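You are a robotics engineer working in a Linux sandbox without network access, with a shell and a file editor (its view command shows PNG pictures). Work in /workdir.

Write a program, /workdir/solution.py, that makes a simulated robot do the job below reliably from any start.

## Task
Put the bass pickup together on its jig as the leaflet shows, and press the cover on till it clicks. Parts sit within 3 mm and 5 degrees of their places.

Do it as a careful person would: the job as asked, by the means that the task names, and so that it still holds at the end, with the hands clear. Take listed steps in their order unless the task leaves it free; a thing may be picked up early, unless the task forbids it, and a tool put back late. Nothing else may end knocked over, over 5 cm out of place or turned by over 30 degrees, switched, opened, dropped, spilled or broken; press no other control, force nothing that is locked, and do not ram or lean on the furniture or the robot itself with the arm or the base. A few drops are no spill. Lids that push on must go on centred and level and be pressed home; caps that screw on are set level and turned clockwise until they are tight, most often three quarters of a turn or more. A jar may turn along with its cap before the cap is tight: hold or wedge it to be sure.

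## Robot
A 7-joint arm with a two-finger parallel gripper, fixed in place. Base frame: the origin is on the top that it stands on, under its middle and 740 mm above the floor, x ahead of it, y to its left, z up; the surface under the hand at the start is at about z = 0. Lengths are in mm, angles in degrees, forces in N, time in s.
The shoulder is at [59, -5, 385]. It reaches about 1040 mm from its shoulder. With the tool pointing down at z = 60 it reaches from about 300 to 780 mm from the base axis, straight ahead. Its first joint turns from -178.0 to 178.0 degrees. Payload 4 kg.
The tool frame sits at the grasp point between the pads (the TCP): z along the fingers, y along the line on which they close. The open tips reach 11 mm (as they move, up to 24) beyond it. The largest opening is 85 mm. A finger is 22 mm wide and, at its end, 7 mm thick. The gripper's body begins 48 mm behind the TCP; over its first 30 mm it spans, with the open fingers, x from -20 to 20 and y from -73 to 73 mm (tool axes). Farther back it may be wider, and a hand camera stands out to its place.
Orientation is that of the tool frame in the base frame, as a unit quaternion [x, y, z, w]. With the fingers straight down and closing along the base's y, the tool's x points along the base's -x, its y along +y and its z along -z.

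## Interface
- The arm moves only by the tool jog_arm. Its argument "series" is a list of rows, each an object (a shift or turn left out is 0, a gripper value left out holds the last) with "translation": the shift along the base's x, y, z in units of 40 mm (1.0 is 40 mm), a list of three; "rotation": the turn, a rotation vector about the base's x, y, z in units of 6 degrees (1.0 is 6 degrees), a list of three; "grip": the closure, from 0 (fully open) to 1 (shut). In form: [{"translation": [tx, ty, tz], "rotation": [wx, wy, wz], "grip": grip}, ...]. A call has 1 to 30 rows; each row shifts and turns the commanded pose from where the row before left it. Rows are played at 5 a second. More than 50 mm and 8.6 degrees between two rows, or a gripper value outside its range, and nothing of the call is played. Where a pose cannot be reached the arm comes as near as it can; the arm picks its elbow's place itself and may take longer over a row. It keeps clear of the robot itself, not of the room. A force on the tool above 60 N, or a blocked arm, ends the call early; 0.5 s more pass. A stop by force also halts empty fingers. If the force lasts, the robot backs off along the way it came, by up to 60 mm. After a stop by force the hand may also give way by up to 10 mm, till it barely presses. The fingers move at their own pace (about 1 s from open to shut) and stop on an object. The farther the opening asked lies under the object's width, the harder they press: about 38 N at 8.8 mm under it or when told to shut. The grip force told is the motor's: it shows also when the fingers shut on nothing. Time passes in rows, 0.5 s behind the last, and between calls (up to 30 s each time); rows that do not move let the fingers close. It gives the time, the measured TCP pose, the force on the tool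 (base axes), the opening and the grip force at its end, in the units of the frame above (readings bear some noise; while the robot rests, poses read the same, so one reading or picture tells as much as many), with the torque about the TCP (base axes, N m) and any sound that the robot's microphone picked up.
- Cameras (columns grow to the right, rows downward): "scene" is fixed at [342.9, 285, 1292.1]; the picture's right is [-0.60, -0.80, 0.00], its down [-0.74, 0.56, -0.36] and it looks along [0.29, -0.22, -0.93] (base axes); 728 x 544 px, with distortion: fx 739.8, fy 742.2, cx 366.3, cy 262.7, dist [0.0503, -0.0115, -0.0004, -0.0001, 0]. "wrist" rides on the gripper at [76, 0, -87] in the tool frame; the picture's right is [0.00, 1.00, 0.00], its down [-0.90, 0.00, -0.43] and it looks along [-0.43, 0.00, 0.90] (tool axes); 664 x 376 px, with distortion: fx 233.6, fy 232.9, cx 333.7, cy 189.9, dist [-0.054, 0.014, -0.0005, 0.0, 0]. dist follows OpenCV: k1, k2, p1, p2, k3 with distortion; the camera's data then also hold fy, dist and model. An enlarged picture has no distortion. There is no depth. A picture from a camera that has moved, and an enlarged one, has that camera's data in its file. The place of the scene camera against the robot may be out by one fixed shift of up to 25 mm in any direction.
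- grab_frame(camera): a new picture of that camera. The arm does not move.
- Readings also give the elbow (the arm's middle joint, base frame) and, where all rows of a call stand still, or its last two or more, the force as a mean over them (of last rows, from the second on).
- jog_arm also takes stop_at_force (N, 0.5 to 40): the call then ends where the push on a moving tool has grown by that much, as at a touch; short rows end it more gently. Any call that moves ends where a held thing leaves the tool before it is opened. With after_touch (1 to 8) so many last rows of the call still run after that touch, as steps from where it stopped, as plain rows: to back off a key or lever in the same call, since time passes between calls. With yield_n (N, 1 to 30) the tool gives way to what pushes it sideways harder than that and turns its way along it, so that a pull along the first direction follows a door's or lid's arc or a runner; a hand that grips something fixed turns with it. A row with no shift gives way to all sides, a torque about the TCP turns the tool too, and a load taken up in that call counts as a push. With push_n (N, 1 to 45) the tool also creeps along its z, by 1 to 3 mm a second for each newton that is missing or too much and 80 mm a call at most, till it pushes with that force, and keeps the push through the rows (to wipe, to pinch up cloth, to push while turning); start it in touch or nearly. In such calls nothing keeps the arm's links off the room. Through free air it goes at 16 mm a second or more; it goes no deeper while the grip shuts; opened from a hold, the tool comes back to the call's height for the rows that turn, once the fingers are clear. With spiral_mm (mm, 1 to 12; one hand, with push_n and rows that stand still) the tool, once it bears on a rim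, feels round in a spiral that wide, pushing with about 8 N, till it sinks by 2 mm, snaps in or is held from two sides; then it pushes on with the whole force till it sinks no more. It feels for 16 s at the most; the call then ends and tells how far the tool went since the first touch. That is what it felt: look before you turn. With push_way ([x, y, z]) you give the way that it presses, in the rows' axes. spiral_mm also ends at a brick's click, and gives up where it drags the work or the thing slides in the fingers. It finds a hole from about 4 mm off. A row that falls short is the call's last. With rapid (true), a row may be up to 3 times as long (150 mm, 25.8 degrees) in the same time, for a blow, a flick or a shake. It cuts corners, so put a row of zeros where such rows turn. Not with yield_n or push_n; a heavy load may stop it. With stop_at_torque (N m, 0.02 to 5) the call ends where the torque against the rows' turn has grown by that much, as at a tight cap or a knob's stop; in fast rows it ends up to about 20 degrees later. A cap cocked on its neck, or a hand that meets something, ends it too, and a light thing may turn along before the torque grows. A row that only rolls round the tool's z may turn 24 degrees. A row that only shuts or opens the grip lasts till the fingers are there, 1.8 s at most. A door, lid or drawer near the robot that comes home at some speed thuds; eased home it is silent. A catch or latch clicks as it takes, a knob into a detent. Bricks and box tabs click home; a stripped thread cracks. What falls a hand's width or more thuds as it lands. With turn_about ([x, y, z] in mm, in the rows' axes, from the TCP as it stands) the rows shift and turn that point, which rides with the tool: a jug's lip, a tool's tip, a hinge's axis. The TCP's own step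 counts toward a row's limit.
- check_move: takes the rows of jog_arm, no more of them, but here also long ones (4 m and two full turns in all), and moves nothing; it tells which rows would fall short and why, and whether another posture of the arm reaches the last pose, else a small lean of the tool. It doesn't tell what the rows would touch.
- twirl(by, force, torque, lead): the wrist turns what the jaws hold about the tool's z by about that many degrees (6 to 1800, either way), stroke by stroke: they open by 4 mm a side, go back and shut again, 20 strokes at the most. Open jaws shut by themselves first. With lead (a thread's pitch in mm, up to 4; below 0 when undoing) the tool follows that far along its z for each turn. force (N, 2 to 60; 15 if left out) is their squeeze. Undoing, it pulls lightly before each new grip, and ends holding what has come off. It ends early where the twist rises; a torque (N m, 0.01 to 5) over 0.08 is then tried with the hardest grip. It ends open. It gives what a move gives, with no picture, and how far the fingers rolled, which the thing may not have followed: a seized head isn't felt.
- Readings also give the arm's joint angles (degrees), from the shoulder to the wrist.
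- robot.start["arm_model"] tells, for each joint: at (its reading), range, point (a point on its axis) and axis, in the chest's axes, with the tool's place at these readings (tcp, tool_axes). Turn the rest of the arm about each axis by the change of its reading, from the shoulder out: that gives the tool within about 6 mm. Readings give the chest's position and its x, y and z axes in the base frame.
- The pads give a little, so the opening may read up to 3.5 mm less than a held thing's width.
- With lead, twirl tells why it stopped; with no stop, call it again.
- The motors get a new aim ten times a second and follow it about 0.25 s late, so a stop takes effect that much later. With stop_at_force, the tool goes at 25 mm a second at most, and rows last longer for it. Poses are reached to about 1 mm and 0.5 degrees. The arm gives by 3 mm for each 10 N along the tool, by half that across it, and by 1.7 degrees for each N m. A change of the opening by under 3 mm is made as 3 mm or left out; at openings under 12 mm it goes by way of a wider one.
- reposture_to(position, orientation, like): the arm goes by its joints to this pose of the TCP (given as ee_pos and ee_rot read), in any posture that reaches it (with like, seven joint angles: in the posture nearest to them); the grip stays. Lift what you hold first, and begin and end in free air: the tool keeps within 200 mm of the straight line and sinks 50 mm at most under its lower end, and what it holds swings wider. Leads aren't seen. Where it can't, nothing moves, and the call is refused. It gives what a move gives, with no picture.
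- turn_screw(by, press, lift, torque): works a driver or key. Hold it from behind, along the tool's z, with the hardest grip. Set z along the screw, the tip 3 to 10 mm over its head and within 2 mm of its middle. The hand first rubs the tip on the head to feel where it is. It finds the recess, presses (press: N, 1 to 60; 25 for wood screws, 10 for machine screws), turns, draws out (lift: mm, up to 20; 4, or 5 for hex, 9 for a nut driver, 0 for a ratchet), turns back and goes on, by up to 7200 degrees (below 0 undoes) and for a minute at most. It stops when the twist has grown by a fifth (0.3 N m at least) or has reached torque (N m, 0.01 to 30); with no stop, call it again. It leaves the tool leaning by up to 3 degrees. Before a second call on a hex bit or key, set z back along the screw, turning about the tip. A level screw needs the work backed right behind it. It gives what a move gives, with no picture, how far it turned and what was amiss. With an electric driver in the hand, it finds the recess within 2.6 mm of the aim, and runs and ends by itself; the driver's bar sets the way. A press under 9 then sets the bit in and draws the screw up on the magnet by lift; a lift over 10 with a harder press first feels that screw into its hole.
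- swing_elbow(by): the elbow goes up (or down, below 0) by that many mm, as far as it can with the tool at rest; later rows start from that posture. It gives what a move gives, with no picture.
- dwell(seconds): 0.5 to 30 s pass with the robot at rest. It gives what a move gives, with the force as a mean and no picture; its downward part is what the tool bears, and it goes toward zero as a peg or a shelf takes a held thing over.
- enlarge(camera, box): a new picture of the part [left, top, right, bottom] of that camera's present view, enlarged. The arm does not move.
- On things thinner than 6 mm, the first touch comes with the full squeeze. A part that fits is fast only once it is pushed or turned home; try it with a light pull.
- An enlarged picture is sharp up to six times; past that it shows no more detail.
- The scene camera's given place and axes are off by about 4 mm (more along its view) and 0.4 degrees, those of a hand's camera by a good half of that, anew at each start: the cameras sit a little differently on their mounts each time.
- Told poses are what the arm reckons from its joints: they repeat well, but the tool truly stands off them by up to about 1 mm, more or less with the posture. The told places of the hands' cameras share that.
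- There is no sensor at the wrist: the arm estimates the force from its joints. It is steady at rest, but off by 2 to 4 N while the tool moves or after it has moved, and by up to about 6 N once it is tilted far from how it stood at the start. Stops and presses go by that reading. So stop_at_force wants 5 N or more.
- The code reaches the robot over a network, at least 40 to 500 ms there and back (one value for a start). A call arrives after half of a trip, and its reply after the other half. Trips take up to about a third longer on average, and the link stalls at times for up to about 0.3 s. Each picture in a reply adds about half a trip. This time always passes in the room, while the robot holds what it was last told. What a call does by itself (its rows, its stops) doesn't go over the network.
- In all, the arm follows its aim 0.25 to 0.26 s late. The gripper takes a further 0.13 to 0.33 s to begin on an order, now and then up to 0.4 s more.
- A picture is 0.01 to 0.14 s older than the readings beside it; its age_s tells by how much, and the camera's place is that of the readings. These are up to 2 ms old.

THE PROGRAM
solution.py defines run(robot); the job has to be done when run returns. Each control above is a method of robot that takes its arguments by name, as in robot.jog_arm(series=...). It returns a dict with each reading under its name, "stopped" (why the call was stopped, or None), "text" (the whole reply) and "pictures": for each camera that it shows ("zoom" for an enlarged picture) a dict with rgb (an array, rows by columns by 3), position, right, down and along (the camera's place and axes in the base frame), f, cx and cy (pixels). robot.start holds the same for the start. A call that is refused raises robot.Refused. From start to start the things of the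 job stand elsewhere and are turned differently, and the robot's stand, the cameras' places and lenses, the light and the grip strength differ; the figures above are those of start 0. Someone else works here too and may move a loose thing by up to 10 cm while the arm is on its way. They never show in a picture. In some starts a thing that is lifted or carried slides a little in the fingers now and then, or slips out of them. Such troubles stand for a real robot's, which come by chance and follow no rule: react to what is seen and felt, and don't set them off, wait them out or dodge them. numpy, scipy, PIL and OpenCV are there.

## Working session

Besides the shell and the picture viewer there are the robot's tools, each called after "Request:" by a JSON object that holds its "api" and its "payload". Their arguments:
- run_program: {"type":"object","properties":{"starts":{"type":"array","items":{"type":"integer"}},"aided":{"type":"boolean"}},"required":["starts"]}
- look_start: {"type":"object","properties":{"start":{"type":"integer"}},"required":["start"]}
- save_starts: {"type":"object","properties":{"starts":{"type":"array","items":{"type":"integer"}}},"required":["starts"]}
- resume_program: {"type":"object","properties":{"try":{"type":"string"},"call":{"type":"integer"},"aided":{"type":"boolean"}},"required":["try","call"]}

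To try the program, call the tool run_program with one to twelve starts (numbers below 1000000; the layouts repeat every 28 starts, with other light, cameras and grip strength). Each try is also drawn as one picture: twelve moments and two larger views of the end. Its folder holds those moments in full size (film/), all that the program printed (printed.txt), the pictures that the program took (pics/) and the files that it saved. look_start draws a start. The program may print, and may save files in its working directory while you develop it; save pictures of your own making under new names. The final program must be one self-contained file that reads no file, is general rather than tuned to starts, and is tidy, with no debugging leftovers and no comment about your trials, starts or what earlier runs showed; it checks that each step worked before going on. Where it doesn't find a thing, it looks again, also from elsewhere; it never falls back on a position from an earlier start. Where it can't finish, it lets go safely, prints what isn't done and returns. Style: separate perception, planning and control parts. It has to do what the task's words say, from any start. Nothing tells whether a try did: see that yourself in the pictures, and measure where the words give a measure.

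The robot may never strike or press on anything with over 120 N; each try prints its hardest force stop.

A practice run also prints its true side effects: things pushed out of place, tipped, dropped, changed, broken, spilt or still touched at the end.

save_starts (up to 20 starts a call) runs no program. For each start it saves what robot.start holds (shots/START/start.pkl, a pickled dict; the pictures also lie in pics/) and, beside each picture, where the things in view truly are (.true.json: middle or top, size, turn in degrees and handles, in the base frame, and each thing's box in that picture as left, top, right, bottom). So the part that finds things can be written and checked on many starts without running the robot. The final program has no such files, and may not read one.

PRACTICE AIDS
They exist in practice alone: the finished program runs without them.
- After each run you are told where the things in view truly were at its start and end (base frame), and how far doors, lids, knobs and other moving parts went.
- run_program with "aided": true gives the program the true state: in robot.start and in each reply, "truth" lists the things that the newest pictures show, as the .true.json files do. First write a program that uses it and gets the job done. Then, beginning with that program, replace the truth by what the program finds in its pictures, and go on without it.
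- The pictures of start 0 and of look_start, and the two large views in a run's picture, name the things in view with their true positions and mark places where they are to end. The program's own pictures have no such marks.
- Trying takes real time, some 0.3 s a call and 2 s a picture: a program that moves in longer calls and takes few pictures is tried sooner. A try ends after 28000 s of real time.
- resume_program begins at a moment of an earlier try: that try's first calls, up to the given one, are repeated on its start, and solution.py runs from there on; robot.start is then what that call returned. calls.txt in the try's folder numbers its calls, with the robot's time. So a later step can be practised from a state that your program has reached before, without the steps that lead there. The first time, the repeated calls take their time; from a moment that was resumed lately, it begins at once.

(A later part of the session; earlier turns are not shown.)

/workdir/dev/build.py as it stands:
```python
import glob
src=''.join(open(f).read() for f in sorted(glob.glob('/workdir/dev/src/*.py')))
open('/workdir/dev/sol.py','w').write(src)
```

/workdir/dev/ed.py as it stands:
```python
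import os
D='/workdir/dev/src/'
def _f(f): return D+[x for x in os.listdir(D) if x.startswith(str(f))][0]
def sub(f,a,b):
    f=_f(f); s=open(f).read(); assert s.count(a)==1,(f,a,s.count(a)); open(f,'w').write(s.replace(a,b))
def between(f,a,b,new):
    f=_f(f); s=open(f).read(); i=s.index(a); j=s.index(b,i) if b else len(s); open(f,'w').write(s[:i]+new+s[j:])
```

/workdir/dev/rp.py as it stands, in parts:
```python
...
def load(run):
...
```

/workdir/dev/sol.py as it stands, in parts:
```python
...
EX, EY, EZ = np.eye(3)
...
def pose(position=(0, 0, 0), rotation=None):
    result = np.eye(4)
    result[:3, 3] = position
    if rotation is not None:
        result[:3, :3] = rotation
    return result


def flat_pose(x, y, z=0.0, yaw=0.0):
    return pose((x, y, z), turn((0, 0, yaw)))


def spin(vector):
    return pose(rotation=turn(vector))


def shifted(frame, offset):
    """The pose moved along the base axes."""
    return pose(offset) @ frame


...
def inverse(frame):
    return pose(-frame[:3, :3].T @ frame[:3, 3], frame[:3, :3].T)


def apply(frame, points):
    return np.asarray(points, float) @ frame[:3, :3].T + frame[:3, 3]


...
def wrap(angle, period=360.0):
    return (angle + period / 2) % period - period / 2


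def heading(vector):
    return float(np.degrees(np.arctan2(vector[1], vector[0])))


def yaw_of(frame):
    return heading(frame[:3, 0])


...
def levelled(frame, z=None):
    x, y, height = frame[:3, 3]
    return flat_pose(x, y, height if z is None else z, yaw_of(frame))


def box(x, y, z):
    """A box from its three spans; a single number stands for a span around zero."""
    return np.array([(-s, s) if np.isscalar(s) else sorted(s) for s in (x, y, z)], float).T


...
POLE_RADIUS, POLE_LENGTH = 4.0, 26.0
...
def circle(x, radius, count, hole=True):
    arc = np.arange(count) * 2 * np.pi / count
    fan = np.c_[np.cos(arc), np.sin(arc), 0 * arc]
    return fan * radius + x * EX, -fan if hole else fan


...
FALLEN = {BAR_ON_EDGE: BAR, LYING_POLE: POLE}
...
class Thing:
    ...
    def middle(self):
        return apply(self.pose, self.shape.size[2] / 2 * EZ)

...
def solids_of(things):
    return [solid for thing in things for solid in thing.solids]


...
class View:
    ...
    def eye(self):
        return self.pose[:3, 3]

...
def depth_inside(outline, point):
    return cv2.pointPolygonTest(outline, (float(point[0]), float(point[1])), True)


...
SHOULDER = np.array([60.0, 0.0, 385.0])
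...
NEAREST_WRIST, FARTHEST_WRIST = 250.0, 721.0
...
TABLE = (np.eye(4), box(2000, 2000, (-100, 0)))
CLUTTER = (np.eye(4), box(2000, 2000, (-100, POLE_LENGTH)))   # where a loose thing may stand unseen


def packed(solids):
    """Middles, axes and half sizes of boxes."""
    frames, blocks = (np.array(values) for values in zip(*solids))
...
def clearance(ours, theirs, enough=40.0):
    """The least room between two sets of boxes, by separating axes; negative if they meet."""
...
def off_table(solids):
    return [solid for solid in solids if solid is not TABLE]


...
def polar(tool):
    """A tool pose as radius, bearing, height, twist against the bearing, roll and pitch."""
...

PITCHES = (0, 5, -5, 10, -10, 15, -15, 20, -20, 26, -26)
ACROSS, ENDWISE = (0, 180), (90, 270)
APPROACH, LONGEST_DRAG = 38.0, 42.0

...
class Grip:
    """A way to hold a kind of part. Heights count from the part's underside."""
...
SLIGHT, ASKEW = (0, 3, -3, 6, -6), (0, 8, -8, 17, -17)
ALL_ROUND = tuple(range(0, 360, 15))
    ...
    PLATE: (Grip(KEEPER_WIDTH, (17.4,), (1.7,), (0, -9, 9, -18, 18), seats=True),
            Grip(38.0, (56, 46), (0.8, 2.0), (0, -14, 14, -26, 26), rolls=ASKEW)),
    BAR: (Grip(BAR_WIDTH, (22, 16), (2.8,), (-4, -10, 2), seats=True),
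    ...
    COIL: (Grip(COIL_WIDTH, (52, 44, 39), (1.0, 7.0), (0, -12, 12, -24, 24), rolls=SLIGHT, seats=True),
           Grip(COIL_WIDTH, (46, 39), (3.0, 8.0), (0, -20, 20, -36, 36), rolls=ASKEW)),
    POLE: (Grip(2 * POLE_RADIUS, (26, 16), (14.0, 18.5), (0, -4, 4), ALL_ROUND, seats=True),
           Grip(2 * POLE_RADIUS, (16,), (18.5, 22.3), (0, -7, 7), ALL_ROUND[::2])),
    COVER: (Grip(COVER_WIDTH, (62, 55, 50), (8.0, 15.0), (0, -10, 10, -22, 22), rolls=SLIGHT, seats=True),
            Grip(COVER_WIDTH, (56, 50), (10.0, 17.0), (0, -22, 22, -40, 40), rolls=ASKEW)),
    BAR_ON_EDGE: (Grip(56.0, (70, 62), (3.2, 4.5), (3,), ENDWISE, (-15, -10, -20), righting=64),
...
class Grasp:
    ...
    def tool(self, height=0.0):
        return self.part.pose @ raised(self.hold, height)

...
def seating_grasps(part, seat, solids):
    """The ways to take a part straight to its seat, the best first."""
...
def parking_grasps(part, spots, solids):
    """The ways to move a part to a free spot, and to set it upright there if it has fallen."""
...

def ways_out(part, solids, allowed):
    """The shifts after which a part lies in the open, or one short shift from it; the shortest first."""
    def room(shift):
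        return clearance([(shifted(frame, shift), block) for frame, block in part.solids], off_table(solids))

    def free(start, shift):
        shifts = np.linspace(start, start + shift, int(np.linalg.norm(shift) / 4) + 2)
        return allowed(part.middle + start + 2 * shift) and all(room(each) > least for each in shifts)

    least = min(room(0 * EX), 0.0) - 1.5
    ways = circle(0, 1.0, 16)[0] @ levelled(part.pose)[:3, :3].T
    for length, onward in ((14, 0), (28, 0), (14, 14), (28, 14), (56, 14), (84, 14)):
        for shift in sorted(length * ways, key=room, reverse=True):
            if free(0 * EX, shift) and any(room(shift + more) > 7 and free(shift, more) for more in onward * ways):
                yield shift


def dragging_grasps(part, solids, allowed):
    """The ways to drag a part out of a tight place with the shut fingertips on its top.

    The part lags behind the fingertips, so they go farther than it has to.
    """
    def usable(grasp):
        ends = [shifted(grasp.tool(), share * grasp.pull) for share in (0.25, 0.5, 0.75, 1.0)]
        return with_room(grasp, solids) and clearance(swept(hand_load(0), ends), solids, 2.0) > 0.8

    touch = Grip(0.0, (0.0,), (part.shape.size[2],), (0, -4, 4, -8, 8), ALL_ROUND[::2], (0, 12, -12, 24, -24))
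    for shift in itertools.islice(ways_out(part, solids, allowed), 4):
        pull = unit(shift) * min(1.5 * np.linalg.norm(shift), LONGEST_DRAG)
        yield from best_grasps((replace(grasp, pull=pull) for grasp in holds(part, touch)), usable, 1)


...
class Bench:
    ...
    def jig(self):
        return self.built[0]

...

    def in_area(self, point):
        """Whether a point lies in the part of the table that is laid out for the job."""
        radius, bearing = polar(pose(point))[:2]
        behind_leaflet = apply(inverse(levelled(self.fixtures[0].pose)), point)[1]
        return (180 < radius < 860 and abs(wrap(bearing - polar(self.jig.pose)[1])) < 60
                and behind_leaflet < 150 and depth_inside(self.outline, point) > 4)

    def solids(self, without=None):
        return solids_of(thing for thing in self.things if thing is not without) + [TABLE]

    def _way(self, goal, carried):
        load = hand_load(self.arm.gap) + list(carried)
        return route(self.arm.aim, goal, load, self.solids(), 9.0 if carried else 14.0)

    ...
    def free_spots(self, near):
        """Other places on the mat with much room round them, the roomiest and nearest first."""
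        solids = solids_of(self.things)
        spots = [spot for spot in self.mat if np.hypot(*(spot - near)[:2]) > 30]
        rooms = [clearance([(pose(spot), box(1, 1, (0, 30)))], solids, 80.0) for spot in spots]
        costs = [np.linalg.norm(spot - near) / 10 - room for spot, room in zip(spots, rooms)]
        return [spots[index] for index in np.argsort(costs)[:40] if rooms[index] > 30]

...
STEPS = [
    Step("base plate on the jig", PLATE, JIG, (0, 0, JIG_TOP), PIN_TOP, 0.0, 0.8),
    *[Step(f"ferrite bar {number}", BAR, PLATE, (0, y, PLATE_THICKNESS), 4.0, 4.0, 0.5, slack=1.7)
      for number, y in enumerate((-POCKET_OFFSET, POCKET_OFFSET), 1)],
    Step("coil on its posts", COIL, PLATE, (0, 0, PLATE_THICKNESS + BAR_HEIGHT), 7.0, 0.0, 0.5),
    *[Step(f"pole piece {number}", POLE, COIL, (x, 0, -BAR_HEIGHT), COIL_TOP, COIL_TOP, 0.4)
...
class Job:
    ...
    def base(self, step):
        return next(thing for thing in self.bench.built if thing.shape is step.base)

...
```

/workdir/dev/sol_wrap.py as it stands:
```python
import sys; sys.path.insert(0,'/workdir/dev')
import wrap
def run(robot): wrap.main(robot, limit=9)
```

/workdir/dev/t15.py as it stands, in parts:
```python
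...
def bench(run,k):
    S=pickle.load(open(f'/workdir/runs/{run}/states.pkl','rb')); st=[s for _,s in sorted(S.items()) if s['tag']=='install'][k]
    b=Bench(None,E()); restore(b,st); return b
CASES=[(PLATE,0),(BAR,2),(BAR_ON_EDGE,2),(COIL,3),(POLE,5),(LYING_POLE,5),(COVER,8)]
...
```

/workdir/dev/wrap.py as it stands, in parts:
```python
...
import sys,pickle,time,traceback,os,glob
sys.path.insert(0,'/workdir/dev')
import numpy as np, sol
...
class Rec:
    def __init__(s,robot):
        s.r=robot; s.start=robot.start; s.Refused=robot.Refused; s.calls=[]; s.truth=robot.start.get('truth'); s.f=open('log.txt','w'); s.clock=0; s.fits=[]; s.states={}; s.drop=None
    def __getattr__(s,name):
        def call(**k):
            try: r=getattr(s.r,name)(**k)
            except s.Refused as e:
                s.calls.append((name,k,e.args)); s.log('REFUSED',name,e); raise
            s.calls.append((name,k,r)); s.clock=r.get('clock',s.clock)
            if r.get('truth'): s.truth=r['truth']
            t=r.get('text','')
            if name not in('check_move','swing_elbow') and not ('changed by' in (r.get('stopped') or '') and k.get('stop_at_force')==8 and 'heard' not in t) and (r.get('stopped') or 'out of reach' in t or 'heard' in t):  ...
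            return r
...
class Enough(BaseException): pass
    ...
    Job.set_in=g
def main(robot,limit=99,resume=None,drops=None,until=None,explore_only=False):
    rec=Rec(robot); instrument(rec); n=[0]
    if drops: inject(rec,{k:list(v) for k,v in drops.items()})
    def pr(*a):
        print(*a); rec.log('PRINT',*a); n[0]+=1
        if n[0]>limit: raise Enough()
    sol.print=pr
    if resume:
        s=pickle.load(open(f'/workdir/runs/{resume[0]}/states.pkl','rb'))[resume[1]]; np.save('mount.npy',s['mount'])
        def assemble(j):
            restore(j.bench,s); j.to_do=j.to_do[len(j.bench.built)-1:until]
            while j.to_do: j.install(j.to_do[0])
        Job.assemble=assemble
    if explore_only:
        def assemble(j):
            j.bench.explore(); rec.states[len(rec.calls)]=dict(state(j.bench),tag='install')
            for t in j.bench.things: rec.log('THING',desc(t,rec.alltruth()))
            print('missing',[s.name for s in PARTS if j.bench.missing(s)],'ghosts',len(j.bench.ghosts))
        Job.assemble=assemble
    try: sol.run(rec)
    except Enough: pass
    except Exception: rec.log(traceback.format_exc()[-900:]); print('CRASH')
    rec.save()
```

View /workdir/runs/049_start21/film.png

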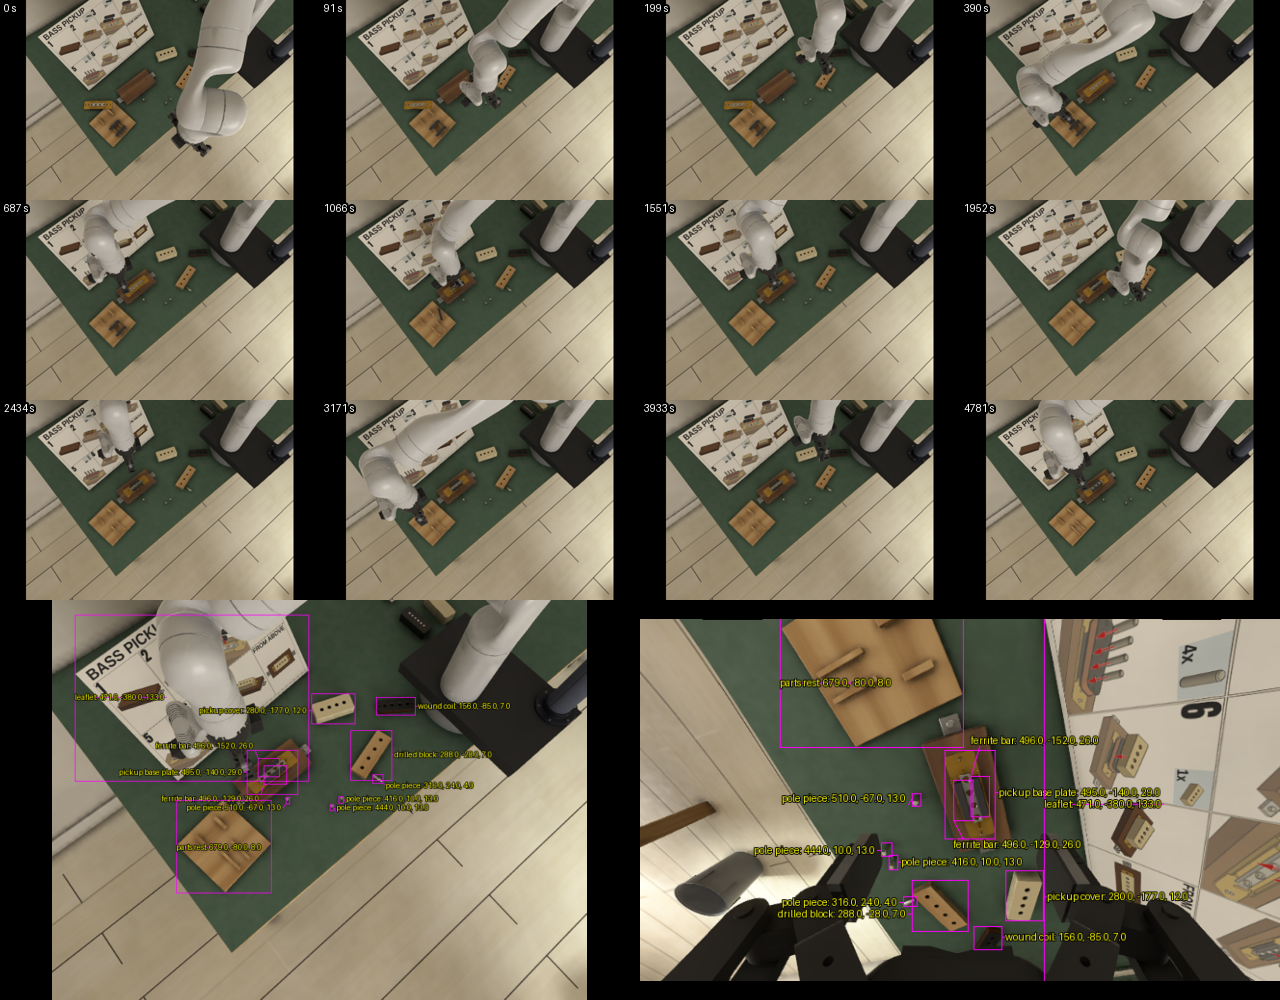

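```bash
cd /workdir; ls shots; ls runs/049_start21 runs/049_start21/film; head -c 1500 runs/049_start21/calls.txt
```

```text
0
1
10
11
12
13
2
3
4
5
6
7
8
9
runs/049_start21:
calls.txt
film
film.png
pics
printed.txt
solution.py

runs/049_start21/film:
00_0s.png
01_91s.png
02_199s.png
03_390s.png
04_687s.png
05_1066s.png
06_1551s.png
07_1952s.png
08_2434s.png
09_3171s.png
10_3933s.png
11_4781s.png
1 0.2 s grab_frame
2 3.4 s jog_arm
3 11.4 s reposture_to
4 14.5 s jog_arm
5 15.0 s enlarge
6 17.3 s jog_arm
7 17.8 s grab_frame
8 24.1 s jog_arm
9 24.5 s grab_frame
10 28.4 s jog_arm
11 28.8 s grab_frame
12 35.3 s jog_arm
13 35.7 s grab_frame
14 39.9 s jog_arm
15 40.3 s grab_frame
16 44.6 s jog_arm
17 45.0 s grab_frame
18 49.3 s jog_arm
19 49.7 s grab_frame
20 83.1 s jog_arm
21 86.2 s jog_arm
22 86.6 s enlarge
23 91.2 s jog_arm
24 91.7 s enlarge
25 92.6 s enlarge
26 93.5 s enlarge
27 94.3 s enlarge
28 95.3 s enlarge
29 100.2 s jog_arm
30 100.7 s enlarge
31 108.1 s jog_arm
32 109.6 s jog_arm
33 110.0 s enlarge
34 111.0 s enlarge
35 112.0 s enlarge
36 119.4 s jog_arm
37 121.1 s jog_arm
38 121.5 s enlarge
39 122.5 s enlarge
40 127.6 s jog_arm
41 128.0 s grab_frame
42 132.3 s jog_arm
43 132.7 s grab_frame
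44 137.2 s jog_arm
45 137.6 s grab_frame
46 141.9 s jog_arm
47 142.3 s grab_frame
48 178.0 s jog_arm
49 181.1 s jog_arm
50 181.5 s enlarge
51 189.0 s jog_arm
52 190.1 s jog_arm
53 190.5 s enlarge
54 198.0 s jog_arm
55 199.1 s jog_arm
56 199.5 s enlarge
57 200.5 s enlarge
58 208.0 s jog_arm
59 209.1 s jog_arm
60 209.6 s enlarge
61 210.5 s enlarge
62 218.0 s jog_arm
63 219.1 s jog_arm
64 219.4 s enlarge
65 225.2 s jog_arm
66 225.6 s enlarge
67 226.7 s enlarge
68 231.8 s jog_arm
69 232.2 s enlarge
70 233.1 s enlarge
71 237.1 s jog_arm
72 237.5 s enlarge
73 244.1 s jog_arm
74 244.5 s grab_frame
75 248.8 s jog_arm
76 249.2 s grab_frame
77 253.5 s jog_arm
78 253.9 s grab_frame
79 258.
```

```bash
cd /workdir; python3 - <<'E'
import json,glob,pickle,numpy as np
for s in (1,2,4,5,6):
    T={}
    for f in glob.glob(f'shots/{s}/pics/*.true.json'):
        j=json.load(open(f)); j=j if isinstance(j,list) else j.get('things',j)
        for t in j: T[(t['name'],tuple(t['centre']))]=t
    print(s,[(k[0].split()[-1],[int(v) for v in k[1]]) for k in sorted(T)])
E
```

```text
1 [('block', [315, 25, 7]), ('bar', [649, -19, 18]), ('bar', [670, -53, 18]), ('rest', [678, -66, 8]), ('plate', [688, -176, 18]), ('cover', [243, -189, 12]), ('piece', [314, -49, 13]), ('piece', [364, -188, 13]), ('piece', [415, -13, 13]), ('piece', [501, -53, 13]), ('coil', [447, 59, 7])]
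2 [('block', [482, 58, 7]), ('bar', [831, 66, 18]), ('bar', [835, 26, 18]), ('leaflet', [684, -345, 133]), ('plate', [688, 2, 9]), ('cover', [383, -119, 12]), ('piece', [393, 28, 13]), ('piece', [421, -208, 13]), ('piece', [509, -192, 13]), ('piece', [556, 66, 13]), ('coil', [584, -36, 7])]
4 [('block', [311, 346, 7]), ('bar', [555, 643, 18]), ('bar', [584, 615, 18]), ('plate', [411, 466, 9]), ('cover', [460, 197, 12]), ('piece', [227, 290, 13]), ('piece', [319, 179, 13]), ('piece', [323, 118, 13]), ('piece', [505, 531, 13]), ('coil', [354, 255, 7])]
5 [('block', [240, -205, 7]), ('bar', [491, -486, 18]), ('bar', [519, -457, 18]), ('leaflet', [163, -607, 133]), ('rest', [480, -496, 8]), ('plate', [400, -419, 9]), ('cover', [25, -280, 12]), ('piece', [124, -239, 13]), ('piece', [168, -214, 13]), ('piece', [295, -399, 13]), ('piece', [461, -347, 13]), ('coil', [326, -330, 7])]
6 [('block', [465, 75, 7]), ('bar', [840, 31, 18]), ('bar', [840, 71, 18]), ('leaflet', [699, -302, 133]), ('rest', [839, 16, 8]), ('plate', [727, 35, 13]), ('cover', [425, -66, 12]), ('piece', [328, -73, 13]), ('piece', [440, 133, 13]), ('piece', [516, -10, 13]), ('piece', [608, 132, 13]), ('coil', [635, 27, 7])]
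```

```bash
cd /workdir; python3 - <<'E'
import pickle
s=pickle.load(open('shots/1/start.pkl','rb')); m=s['arm_model']
for k,v in m.items():
    if isinstance(v,list) and isinstance(v[0],dict):
        for j in v: print(j)
    else: print(k,v)
print(s['joint angles'],s['ee_pos'])
E
ls runs/049_start21/pics | head -60 | tr '\n' ' '
```

```text
at [6.61, 36.62, -32.87, 82.39, 20.61, 67.04, 138.01]
range [[-175.0, 175.0], [-126.0, 126.0], [-175.0, 175.0], [2.0, 145.0], [-175.0, 175.0], [-117.0, 117.0], [-175.0, 175.0]]
point [[60.0, 0.0, -128.3], [60.6, -5.3, 0.0], [186.0, 2.8, 168.9], [307.3, 22.2, 339.8], [445.7, 156.6, 260.5], [517.7, 222.4, 219.2], [517.5, 222.5, 51.7]]
axis [[0.0, 0.0, 1.0], [-0.1152, 0.9933, 0.0], [-0.5926, -0.0687, -0.8026], [-0.5294, 0.7841, 0.3238], [-0.6802, -0.6205, 0.3903], [-0.674, 0.7387, -0.0003], [0.0, 0.0004, 1.0]]
slides [False, False, False, False, False, False, False]
tcp [517.5, 222.4, -90.3]
tool_axes [[-1.0, -0.0067, 0.0], [-0.0067, 1.0, -0.0004], [0.0, -0.0004, -1.0]]
[6.6, 36.6, -32.9, 82.4, 20.6, 67.0, 138.0] [517.6, 222.4, 294.5]
000_scene.json 000_scene.png 000_wrist.json 000_wrist.png 001_wrist.json 001_wrist.png 006_zoom.json 006_zoom.png 009_wrist.json 009_wrist.png 012_wrist.json 012_wrist.png 014_wrist.json 014_wrist.png 017_wrist.json 017_wrist.png 019_wrist.json 019_wrist.png 022_wrist.json 022_wrist.png 025_wrist.json 025_wrist.png 029_zoom.json 029_zoom.png 032_zoom.json 032_zoom.png 033_zoom.json 033_zoom.png 034_zoom.json 034_zoom.png 035_zoom.json 035_zoom.png 036_zoom.json 036_zoom.png 039_zoom.json 039_zoom.png 043_zoom.json 043_zoom.png 044_zoom.json 044_zoom.png 045_zoom.json 045_zoom.png 049_zoom.json 049_zoom.png 050_zoom.json 050_zoom.png 053_wrist.json 053_wrist.png 055_wrist.json 055_wrist.png 058_wrist.json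 058_wrist.png 060_wrist.json 060_wrist.png 064_zoom.json 064_zoom.png 068_zoom.json 068_zoom.png 072_zoom.json 072_zoom.png 
```

View /workdir/runs/049_start21/film/09_3171s.png

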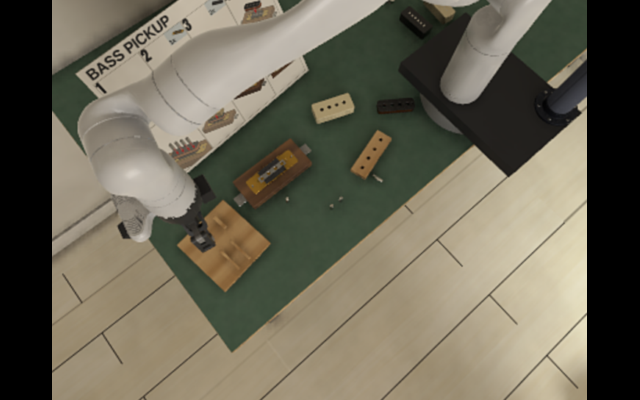

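```bash
cd /workdir; python3 - <<'E'
import json,glob,os,cv2,numpy as np
d='runs/049_start21/pics'
F=sorted(glob.glob(d+'/*.json'),key=lambda f:int(os.path.basename(f).split('_')[0])); ims=[]
for f in F[:140]:
    if 'wrist' not in f: continue
    j=json.load(open(f)); p=np.array(j['position'])
    if np.hypot(p[0]-60,p[1])<400:
        print(os.path.basename(f),p.round(),np.round(j['along'],2)); ims.append(cv2.imread(f[:-5]+'.png'))
s=cv2.imread(d+'/000_scene.png')[:260,300:728]; s=cv2.resize(s,(664,376))
cv2.imwrite('v/a.png',np.vstack([np.hstack([s,ims[0]]),np.hstack(ims[1:3])]))
E
```

```text
012_wrist.json [ 439. -120.  488.] [-0.26  0.08 -0.96]
017_wrist.json [ 394. -108.  316.] [-0.41  0.14 -0.9 ]
053_wrist.json [ 330. -224.  318.] [-0.33  0.27 -0.9 ]
100_wrist.json [410.  27. 317.] [-0.43 -0.03 -0.9 ]
198_wrist.json [ 393. -107.  317.] [-0.41  0.13 -0.9 ]
219_wrist.json [ 328. -223.  316.] [-0.33  0.28 -0.9 ]
262_wrist.json [411.  24. 317.] [-0.43 -0.03 -0.9 ]
317_wrist.json [ 393. -107.  317.] [-0.41  0.13 -0.9 ]
341_wrist.json [ 329. -224.  318.] [-0.33  0.28 -0.9 ]
```

View /workdir/v/a.png

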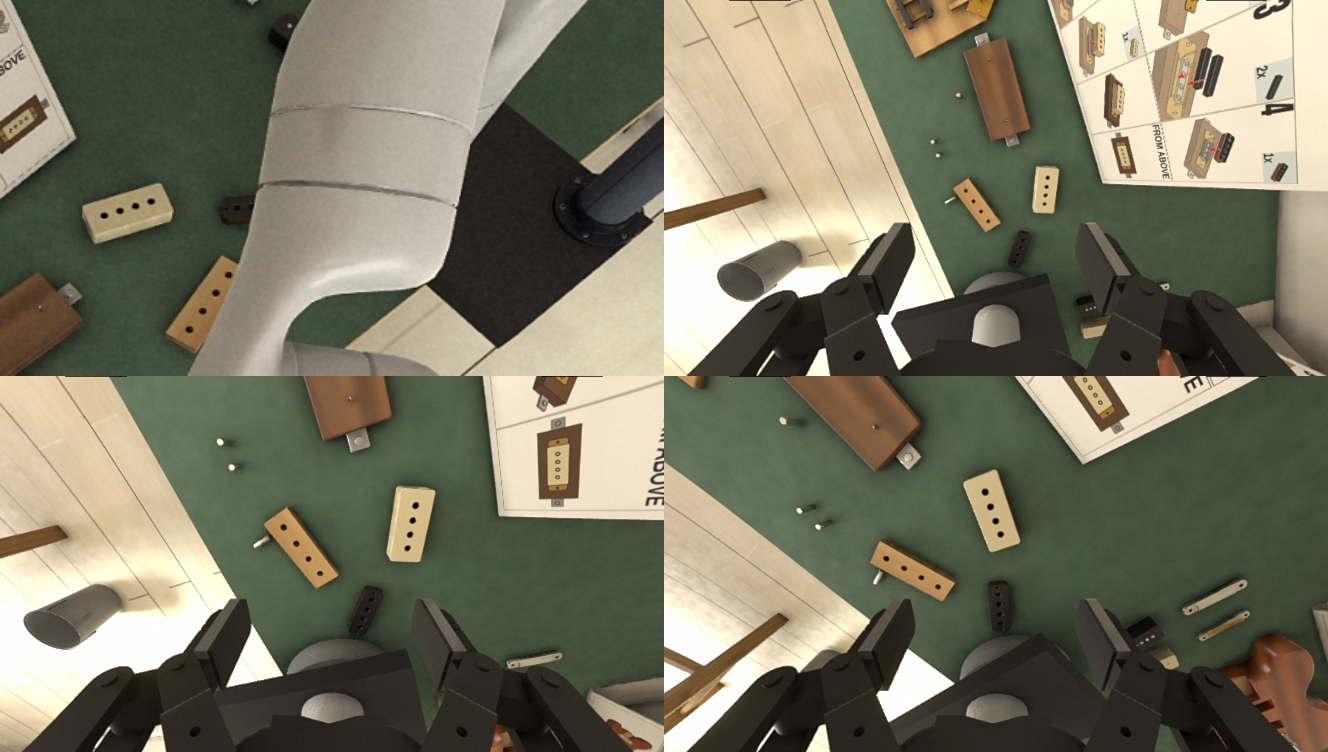

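```bash
cd /workdir; python3 - <<'E'
import json,cv2,numpy as np
d='runs/049_start21/pics'
ims=[]
for n,b in (('012',(200,230,440,370)),('017',(200,230,440,370)),('053',(230,230,470,370)),('100',(200,230,440,370))):
    im=cv2.imread(f'{d}/{n}_wrist.png')[b[1]:b[3],b[0]:b[2]]; im=cv2.resize(im,None,fx=3,fy=3,interpolation=cv2.INTER_CUBIC); im=np.clip(255*(im/255.)**.55,0,255).astype(np.uint8); ims.append(im)
cv2.imwrite('v/a.png',np.vstack([np.hstack(ims[:2]),np.hstack(ims[2:])]))
E
```

```text
(no output)
```

View /workdir/v/a.png

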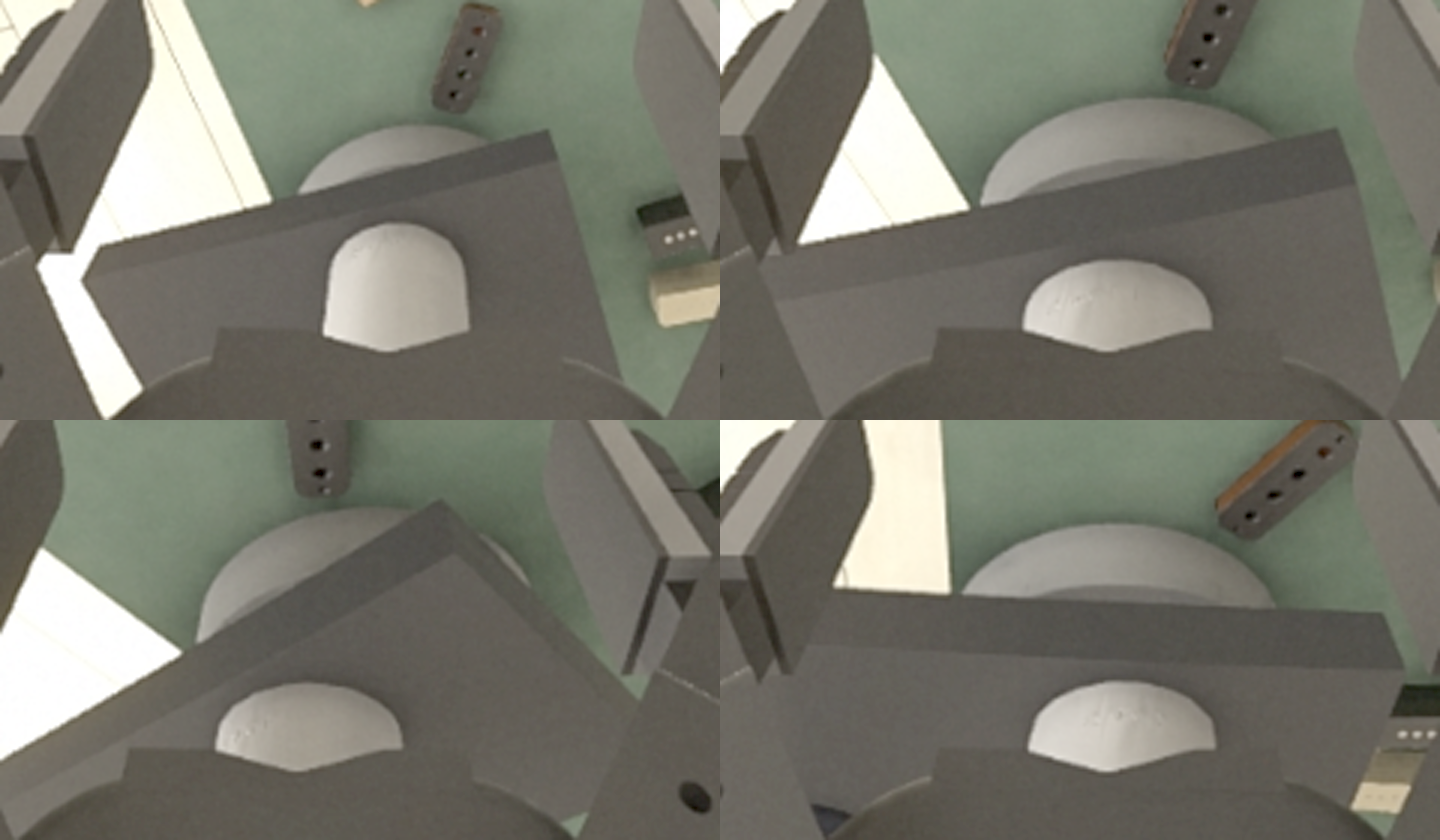

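```bash
cd /workdir; python3 - <<'E'
import json,cv2,numpy as np
np.set_printoptions(suppress=True,precision=1)
d='runs/049_start21/pics'
O={'012':(200,230,0,0),'017':(200,230,720,0),'053':(230,230,0,420),'100':(200,230,720,420)}
def ray(n,p):
    j=json.load(open(f'{d}/{n}_wrist.json')); o=O[n]; px=np.array([[[(p[0]-o[2]+.5)/3-.5+o[0],(p[1]-o[3]+.5)/3-.5+o[1]]]])
    u=cv2.undistortPoints(px,np.array([[j['f'],0,j['cx']],[0,j['fy'],j['cy']],[0,0,1]]),np.array(j['dist']))[0,0]
    r=np.array([*u,1])@np.array([j['right'],j['down'],j['along']]); return np.array(j['position']),r/np.linalg.norm(r)
def tri(P):
    A=np.zeros((3,3));b=np.zeros(3)
    for n,p in P.items():
        o,r=ray(n,p); M=np.eye(3)-np.outer(r,r); A+=M; b+=M@o
    return np.linalg.solve(A,b)
print('low corner',tri({'012':(549,129),'017':(1338,127),'053':(441,499),'100':(1384,613)}))
print('top corner',tri({'012':(557,160),'017':(1354,184),'053':(455,553),'100':(1403,669)}))
for n,p in (('012',(101,246)),):
    o,r=ray(n,p); print([ (o+r*(z-o[2])/r[2]) for z in (70,90,110)])
for n,p in (('100',(1120,524)),('017',(1130,98)),('053',(360,506)),('100',(970,590))):
    o,r=ray(n,p); q=o+r*(0-o[2])/r[2]; print(q,np.hypot(*q[:2]))
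E
```

```text
low corner [ 122.8 -128.3   66.1]
top corner [ 120.7 -127.2   97.4]
[array([125.9, 214.7,  70. ]), array([140.9, 198.7,  90. ]), array([155.9, 182.6, 110. ])]
[112.6   7.5   0. ] 112.85163722497063
[112.6 -20.7   0. ] 114.52192531798856
[ 94.8 -63.9   0. ] 114.35947771701527
[50.7 98.5  0. ] 110.74323387843505
```

```bash
cd /workdir; python3 - <<'E'
import sys; sys.path.insert(0,'/workdir/dev')
from ed import sub, between
sub(50,"""CLUTTER = (np.eye(4), box(2000, 2000, (-100, POLE_LENGTH)))   # where a loose thing may stand unseen
""","""CLUTTER = (np.eye(4), box(2000, 2000, (-100, POLE_LENGTH)))   # where a loose thing may stand unseen
STAND = [(np.eye(4), box(124, (-130, 217), (64, 99))),        # the robot's platform, column and round foot
         (pose(SHOULDER), box(50, 50, (-290, 70))),
         *[(spin((0, 0, yaw)), box(112, 30, (0, 25))) for yaw in range(0, 180, 30)]]
""")
between(70,"    def in_area(self, point):","    def _way(",'''    def in_area(self, point):
        """Whether a point lies in the part of the table that is laid out for the job."""
        behind_leaflet = apply(inverse(levelled(self.fixtures[0].pose)), point)[1]
        return (polar(pose(point))[0] < 860 and abs(wrap(heading(point) - heading(self.jig.middle))) < 60
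                and behind_leaflet < 150 and depth_inside(self.outline, point) > 4
                and clearance([(pose(point), box(1, 1, 200))], STAND) > 0)

    def solids(self, without=None):
        return solids_of(thing for thing in self.things if thing is not without) + STAND + [TABLE]

''')
sub(50,"""PITCHES = (0, 5, -5, 10, -10, 15, -15, 20, -20, 26, -26)
""","""PITCHES = (0, 5, -5, 10, -10, 15, -15, 20, -20, 26, -26)
STEEP = PITCHES + (33, -33, 40, -40)
""")
sub(50,"Grip(38.0, (56, 46), (0.8, 2.0), (0, -14, 14, -26, 26), rolls=ASKEW)","Grip(38.0, (56, 46), (0.8, 2.0), (0, -14, 14, -26, 26), ACROSS, STEEP, ASKEW)")
sub(50,"(0, -20, 20, -36, 36), rolls=ASKEW)","(0, -20, 20, -36, 36), ACROSS, STEEP, ASKEW)")
sub(50,"(0, -22, 22, -40, 40), rolls=ASKEW)","(0, -22, 22, -40, 40), ACROSS, STEEP, ASKEW)")
sub(50,"(0, -7, 7), ALL_ROUND[::2]))","(0, -7, 7), ALL_ROUND[::2], STEEP))")
between(50,"def ways_out(","def dragging_grasps(",'''def ways_out(part, solids, allowed):
    """The shifts after which a part lies in the open, or one short shift from it; the shortest first.

    A part that lies too close to the arm's base also has to move away from that.
    """
    def room(shift):
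        return clearance([(shifted(frame, shift), block) for frame, block in part.solids], off_table(solids))

    def free(start, shift):
        shifts = np.linspace(start, start + shift, int(np.linalg.norm(shift) / 4) + 2)
        return allowed(part.middle + start + 2 * shift) and all(room(each) > least for each in shifts)

    def handy(shift):
        before, after = (polar(frame)[0] for frame in (part.pose, shifted(part.pose, shift)))
        return after > min(before + 22, NEAREST_WRIST - 40) and room(shift) > 7

    least = min(room(0 * EX), 0.0) - 1.5
    ways = circle(0, 1.0, 16)[0] @ levelled(part.pose)[:3, :3].T
    for length, onward in ((14, 0), (28, 0), (14, 14), (28, 14), (56, 14), (84, 14)):
        for shift in sorted(length * ways, key=room, reverse=True):
            if free(0 * EX, shift) and any(handy(shift + more) and free(shift, more) for more in onward * ways):
                yield shift


''')
sub(50,"touch = Grip(0.0, (0.0,), (part.shape.size[2],), (0, -4, 4, -8, 8), ALL_ROUND[::2], (0, 12, -12, 24, -24))",
"touch = Grip(0.0, (0.0,), (part.shape.size[2],), (0, -4, 4, -8, 8), ALL_ROUND[::2], STEEP)")
p='/workdir/dev/wrap.py'; s=open(p).read()
s=s.replace("            s.calls.append((name,k,r)); s.clock","            if len(s.calls)>s.most: raise Enough()\n            s.calls.append((name,k,r)); s.clock").replace("s.drop=None","s.drop=None; s.most=800")
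s=s.replace("explore_only=False):\n    rec=Rec(robot);","explore_only=False,most=800):\n    rec=Rec(robot); rec.most=most;")
open(p,'w').write(s)
E
python3 dev/build.py; cat > dev/t22.py <<'E'
"""Monte Carlo: parts near the base."""
import sys,pickle,glob; sys.path.insert(0,'/workdir/dev')
from t15 import *
b0=None
def near_base(a):
    ci,seed=a; shape,k=CASES[ci]; rng=np.random.default_rng(seed); b=bench('048_start113',k); step=STEPS[k]
    old=next(t for t in b.loose if t.kind is FALLEN.get(shape,shape)); b.loose.remove(old); b.outline=np.float32([[-2e3,-2e3],[2e3,-2e3],[2e3,2e3],[-2e3,2e3]])
    while True:
        r=rng.uniform(150,260); a=np.radians(rng.uniform(-50,20)); t=Thing(shape,flat_pose(r*np.cos(a),r*np.sin(a),0,rng.uniform(0,360)))
        if seed==0: t=Thing(shape,flat_pose(156,-85,0,145))
        if clearance(t.solids,off_table(b.solids()))>3 and b.in_area(t.middle): break
    t0=time.time(); b.loose.append(t); base=next(x for x in b.built if x.shape is step.base); seat=base.pose@pose(step.place)
    g=seating_grasps(t,seat,b.solids(t)); how='direct'
    if not g: g=list(itertools.islice(parking_grasps(t,b.free_spots(t.middle),b.solids(t)),1)); how='park'
    if not g: g=list(itertools.islice(dragging_grasps(t,b.solids(t),b.in_area),1)); how='drag'
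    return '%s %s rel%d %s %s %.0fs'%(shape.name[:5],t.middle[:2].round(),wrap(yaw_of(t.pose)-polar(t.pose)[1],180),how if g else 'NONE',polar(g[0].tool()).round()[[0,3,4,5]] if g else '',time.time()-t0)
if __name__=='__main__':
    with Pool() as P: print('\n'.join(P.map(near_base,[(c,s) for c in (3,4,6) for s in range(9)],1)))
E
time python3 dev/t22.py
```

```text
coil [156. -85.] rel6 direct [148.   6.  -0. -20.] 0s
coil [198.  59.] rel28 direct [157.  27.   0. -20.] 0s
coil [156. -87.] rel-24 park [171. -19.   0. -20.] 1s
coil [ 155. -147.] rel32 direct [181.  32.   0. -15.] 0s
coil [246. -62.] rel9 direct [200.  10.  -0. -10.] 0s
coil [ 126. -131.] rel21 direct [154.  20.  -0. -20.] 0s
coil [188. -92.] rel-11 direct [165. -11.   0. -20.] 0s
coil [213.  48.] rel81 direct [165.  78.   6. -26.] 0s
coil [176.  61.] rel86 park [137.  91.  17.  26.] 0s
pole  [156. -85.] rel6 direct [138.  20.  -0. -26.] 0s
pole  [198.  59.] rel28 direct [158.  -1.  -0. -20.] 0s
pole  [156. -87.] rel-24 direct [139.  33.   0. -26.] 0s
pole  [133. -88.] rel-21 park [129.  34.  -0. -26.] 0s
pole  [246. -62.] rel9 direct [200.  -5.  -0. -10.] 0s
pole  [237.  27.] rel-3 direct [185.  -3.   0. -15.] 0s
pole  [188. -92.] rel-11 direct [166.   3.   0. -20.] 0s
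pole  [213.  48.] rel81 direct [171.   6.   0. -15.] 0s
pole  [176.  61.] rel86 direct [141.  -3.  -0. -26.] 0s
cover [156. -85.] rel6 direct [146.   6.  -0. -20.] 0s
cover [198.  59.] rel28 direct [156.  27.   0. -20.] 0s
cover [156. -87.] rel-24 park [174. -18.   0. -20.] 1s
cover [ 155. -147.] rel32 direct [180.  32.   0. -15.] 0s
cover [246. -62.] rel9 direct [200.  10.  -0. -10.] 0s
cover [ 126. -131.] rel21 direct [154.  20.  -0. -20.] 0s
cover [188. -92.] rel-11 direct [173. -11.  -0. -15.] 0s
cover [213.  48.] rel81 direct [165.  78.   6. -26.] 0s
cover [176.  61.] rel86 park [137.  91.  17.  26.] 1s
real	0m4.865s
user	0m8.254s
sys	0m0.145s
```

```bash
cd /workdir; cp dev/sol_wrap.py solution.py; rm -rf runs/049_start21/pics/[2-9]??_* runs/049_start21/pics/1???_*
```

```text
(no output)
```

Request:
{"api": "run_program", "payload": {"starts": [49,77], "aided": true}}

```text
start 49: the program ran to its end; ended at 1030 s after 656 calls; force stops 0; side effects: none; picture: runs/050_start49/film.png
truly, at the start (base frame, mm): pickup base plate middle [681.0, -184.0, 14.0], turned -40.0 degrees; ferrite bar middle [678.0, -60.0, 18.0], turned -172.0 degrees; ferrite bar middle [673.0, -20.0, 18.0], turned -172.0 degrees; pole piece middle [510.0, -67.0, 13.0], turned 136.0 degrees; pole piece middle [416.0, 10.0, 13.0], turned 107.0 degrees; pole piece middle [444.0, 10.0, 13.0], turned -123.0 degrees; pole piece middle [316.0, 24.0, 4.0], turned -164.0 degrees; wound coil middle [156.0, -85.0, 7.0], turned 145.0 degrees; pickup cover middle [280.0, -177.0, 12.0], turned 160.0 degrees; parts rest middle [680.0, -75.0, 8.0], turned -172.0 degrees; drilled block middle [288.0, -28.0, 7.0], turned -164.0 degrees
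truly, at the end (base frame, mm): pickup base plate middle [495.0, -140.0, 29.0], turned 0.0 degrees; pole piece middle [505.0, -140.0, 35.0], turned 146.0 degrees; pole piece middle [486.0, -140.0, 35.0], turned 100.0 degrees; pole piece middle [467.0, -140.0, 35.0], turned -124.0 degrees; pole piece middle [524.0, -140.0, 35.0], turned 34.0 degrees; wound coil middle [495.0, -140.0, 37.0], turned -180.0 degrees; pickup cover middle [495.0, -140.0, 34.0], turned -180.0 degrees; leaflet middle [471.0, -380.0, 133.0], turned -175.0 degrees; parts rest middle [680.0, -75.0, 8.0], turned -172.0 degrees; drilled block middle [288.0, -28.0, 7.0], turned -164.0 degrees
base plate on the jig: the part slipped out of the fingers
pole piece 4: a pose was out of reach

start 77: the program ran to its end; ended at 968 s after 546 calls; force stops 0; side effects: none; picture: runs/050_start77/film.png
truly, at the start (base frame, mm): pickup base plate middle [681.0, -184.0, 14.0], turned -40.0 degrees; ferrite bar middle [678.0, -60.0, 18.0], turned -172.0 degrees; ferrite bar middle [673.0, -20.0, 18.0], turned -172.0 degrees; pole piece middle [510.0, -67.0, 13.0], turned 136.0 degrees; pole piece middle [416.0, 10.0, 13.0], turned 107.0 degrees; pole piece middle [444.0, 10.0, 13.0], turned -123.0 degrees; pole piece middle [316.0, 24.0, 4.0], turned -164.0 degrees; wound coil middle [156.0, -85.0, 7.0], turned 145.0 degrees; pickup cover middle [280.0, -177.0, 12.0], turned 160.0 degrees
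truly, at the end (base frame, mm): pickup base plate middle [495.0, -140.0, 29.0], turned 0.0 degrees; pole piece middle [505.0, -140.0, 35.0], turned 146.0 degrees; pole piece middle [486.0, -141.0, 35.0], turned 101.0 degrees; pole piece middle [467.0, -140.0, 35.0], turned -124.0 degrees; pole piece middle [524.0, -140.0, 35.0], turned 30.0 degrees; wound coil middle [496.0, -141.0, 37.0], turned -180.0 degrees; pickup cover middle [495.0, -140.0, 34.0], turned 180.0 degrees; leaflet middle [471.0, -380.0, 133.0], turned -175.0 degrees; parts rest middle [680.0, -75.0, 8.0], turned -172.0 degrees; drilled block middle [288.0, -28.0, 7.0], turned -164.0 degrees
pole piece 4: a pose was out of reach
```

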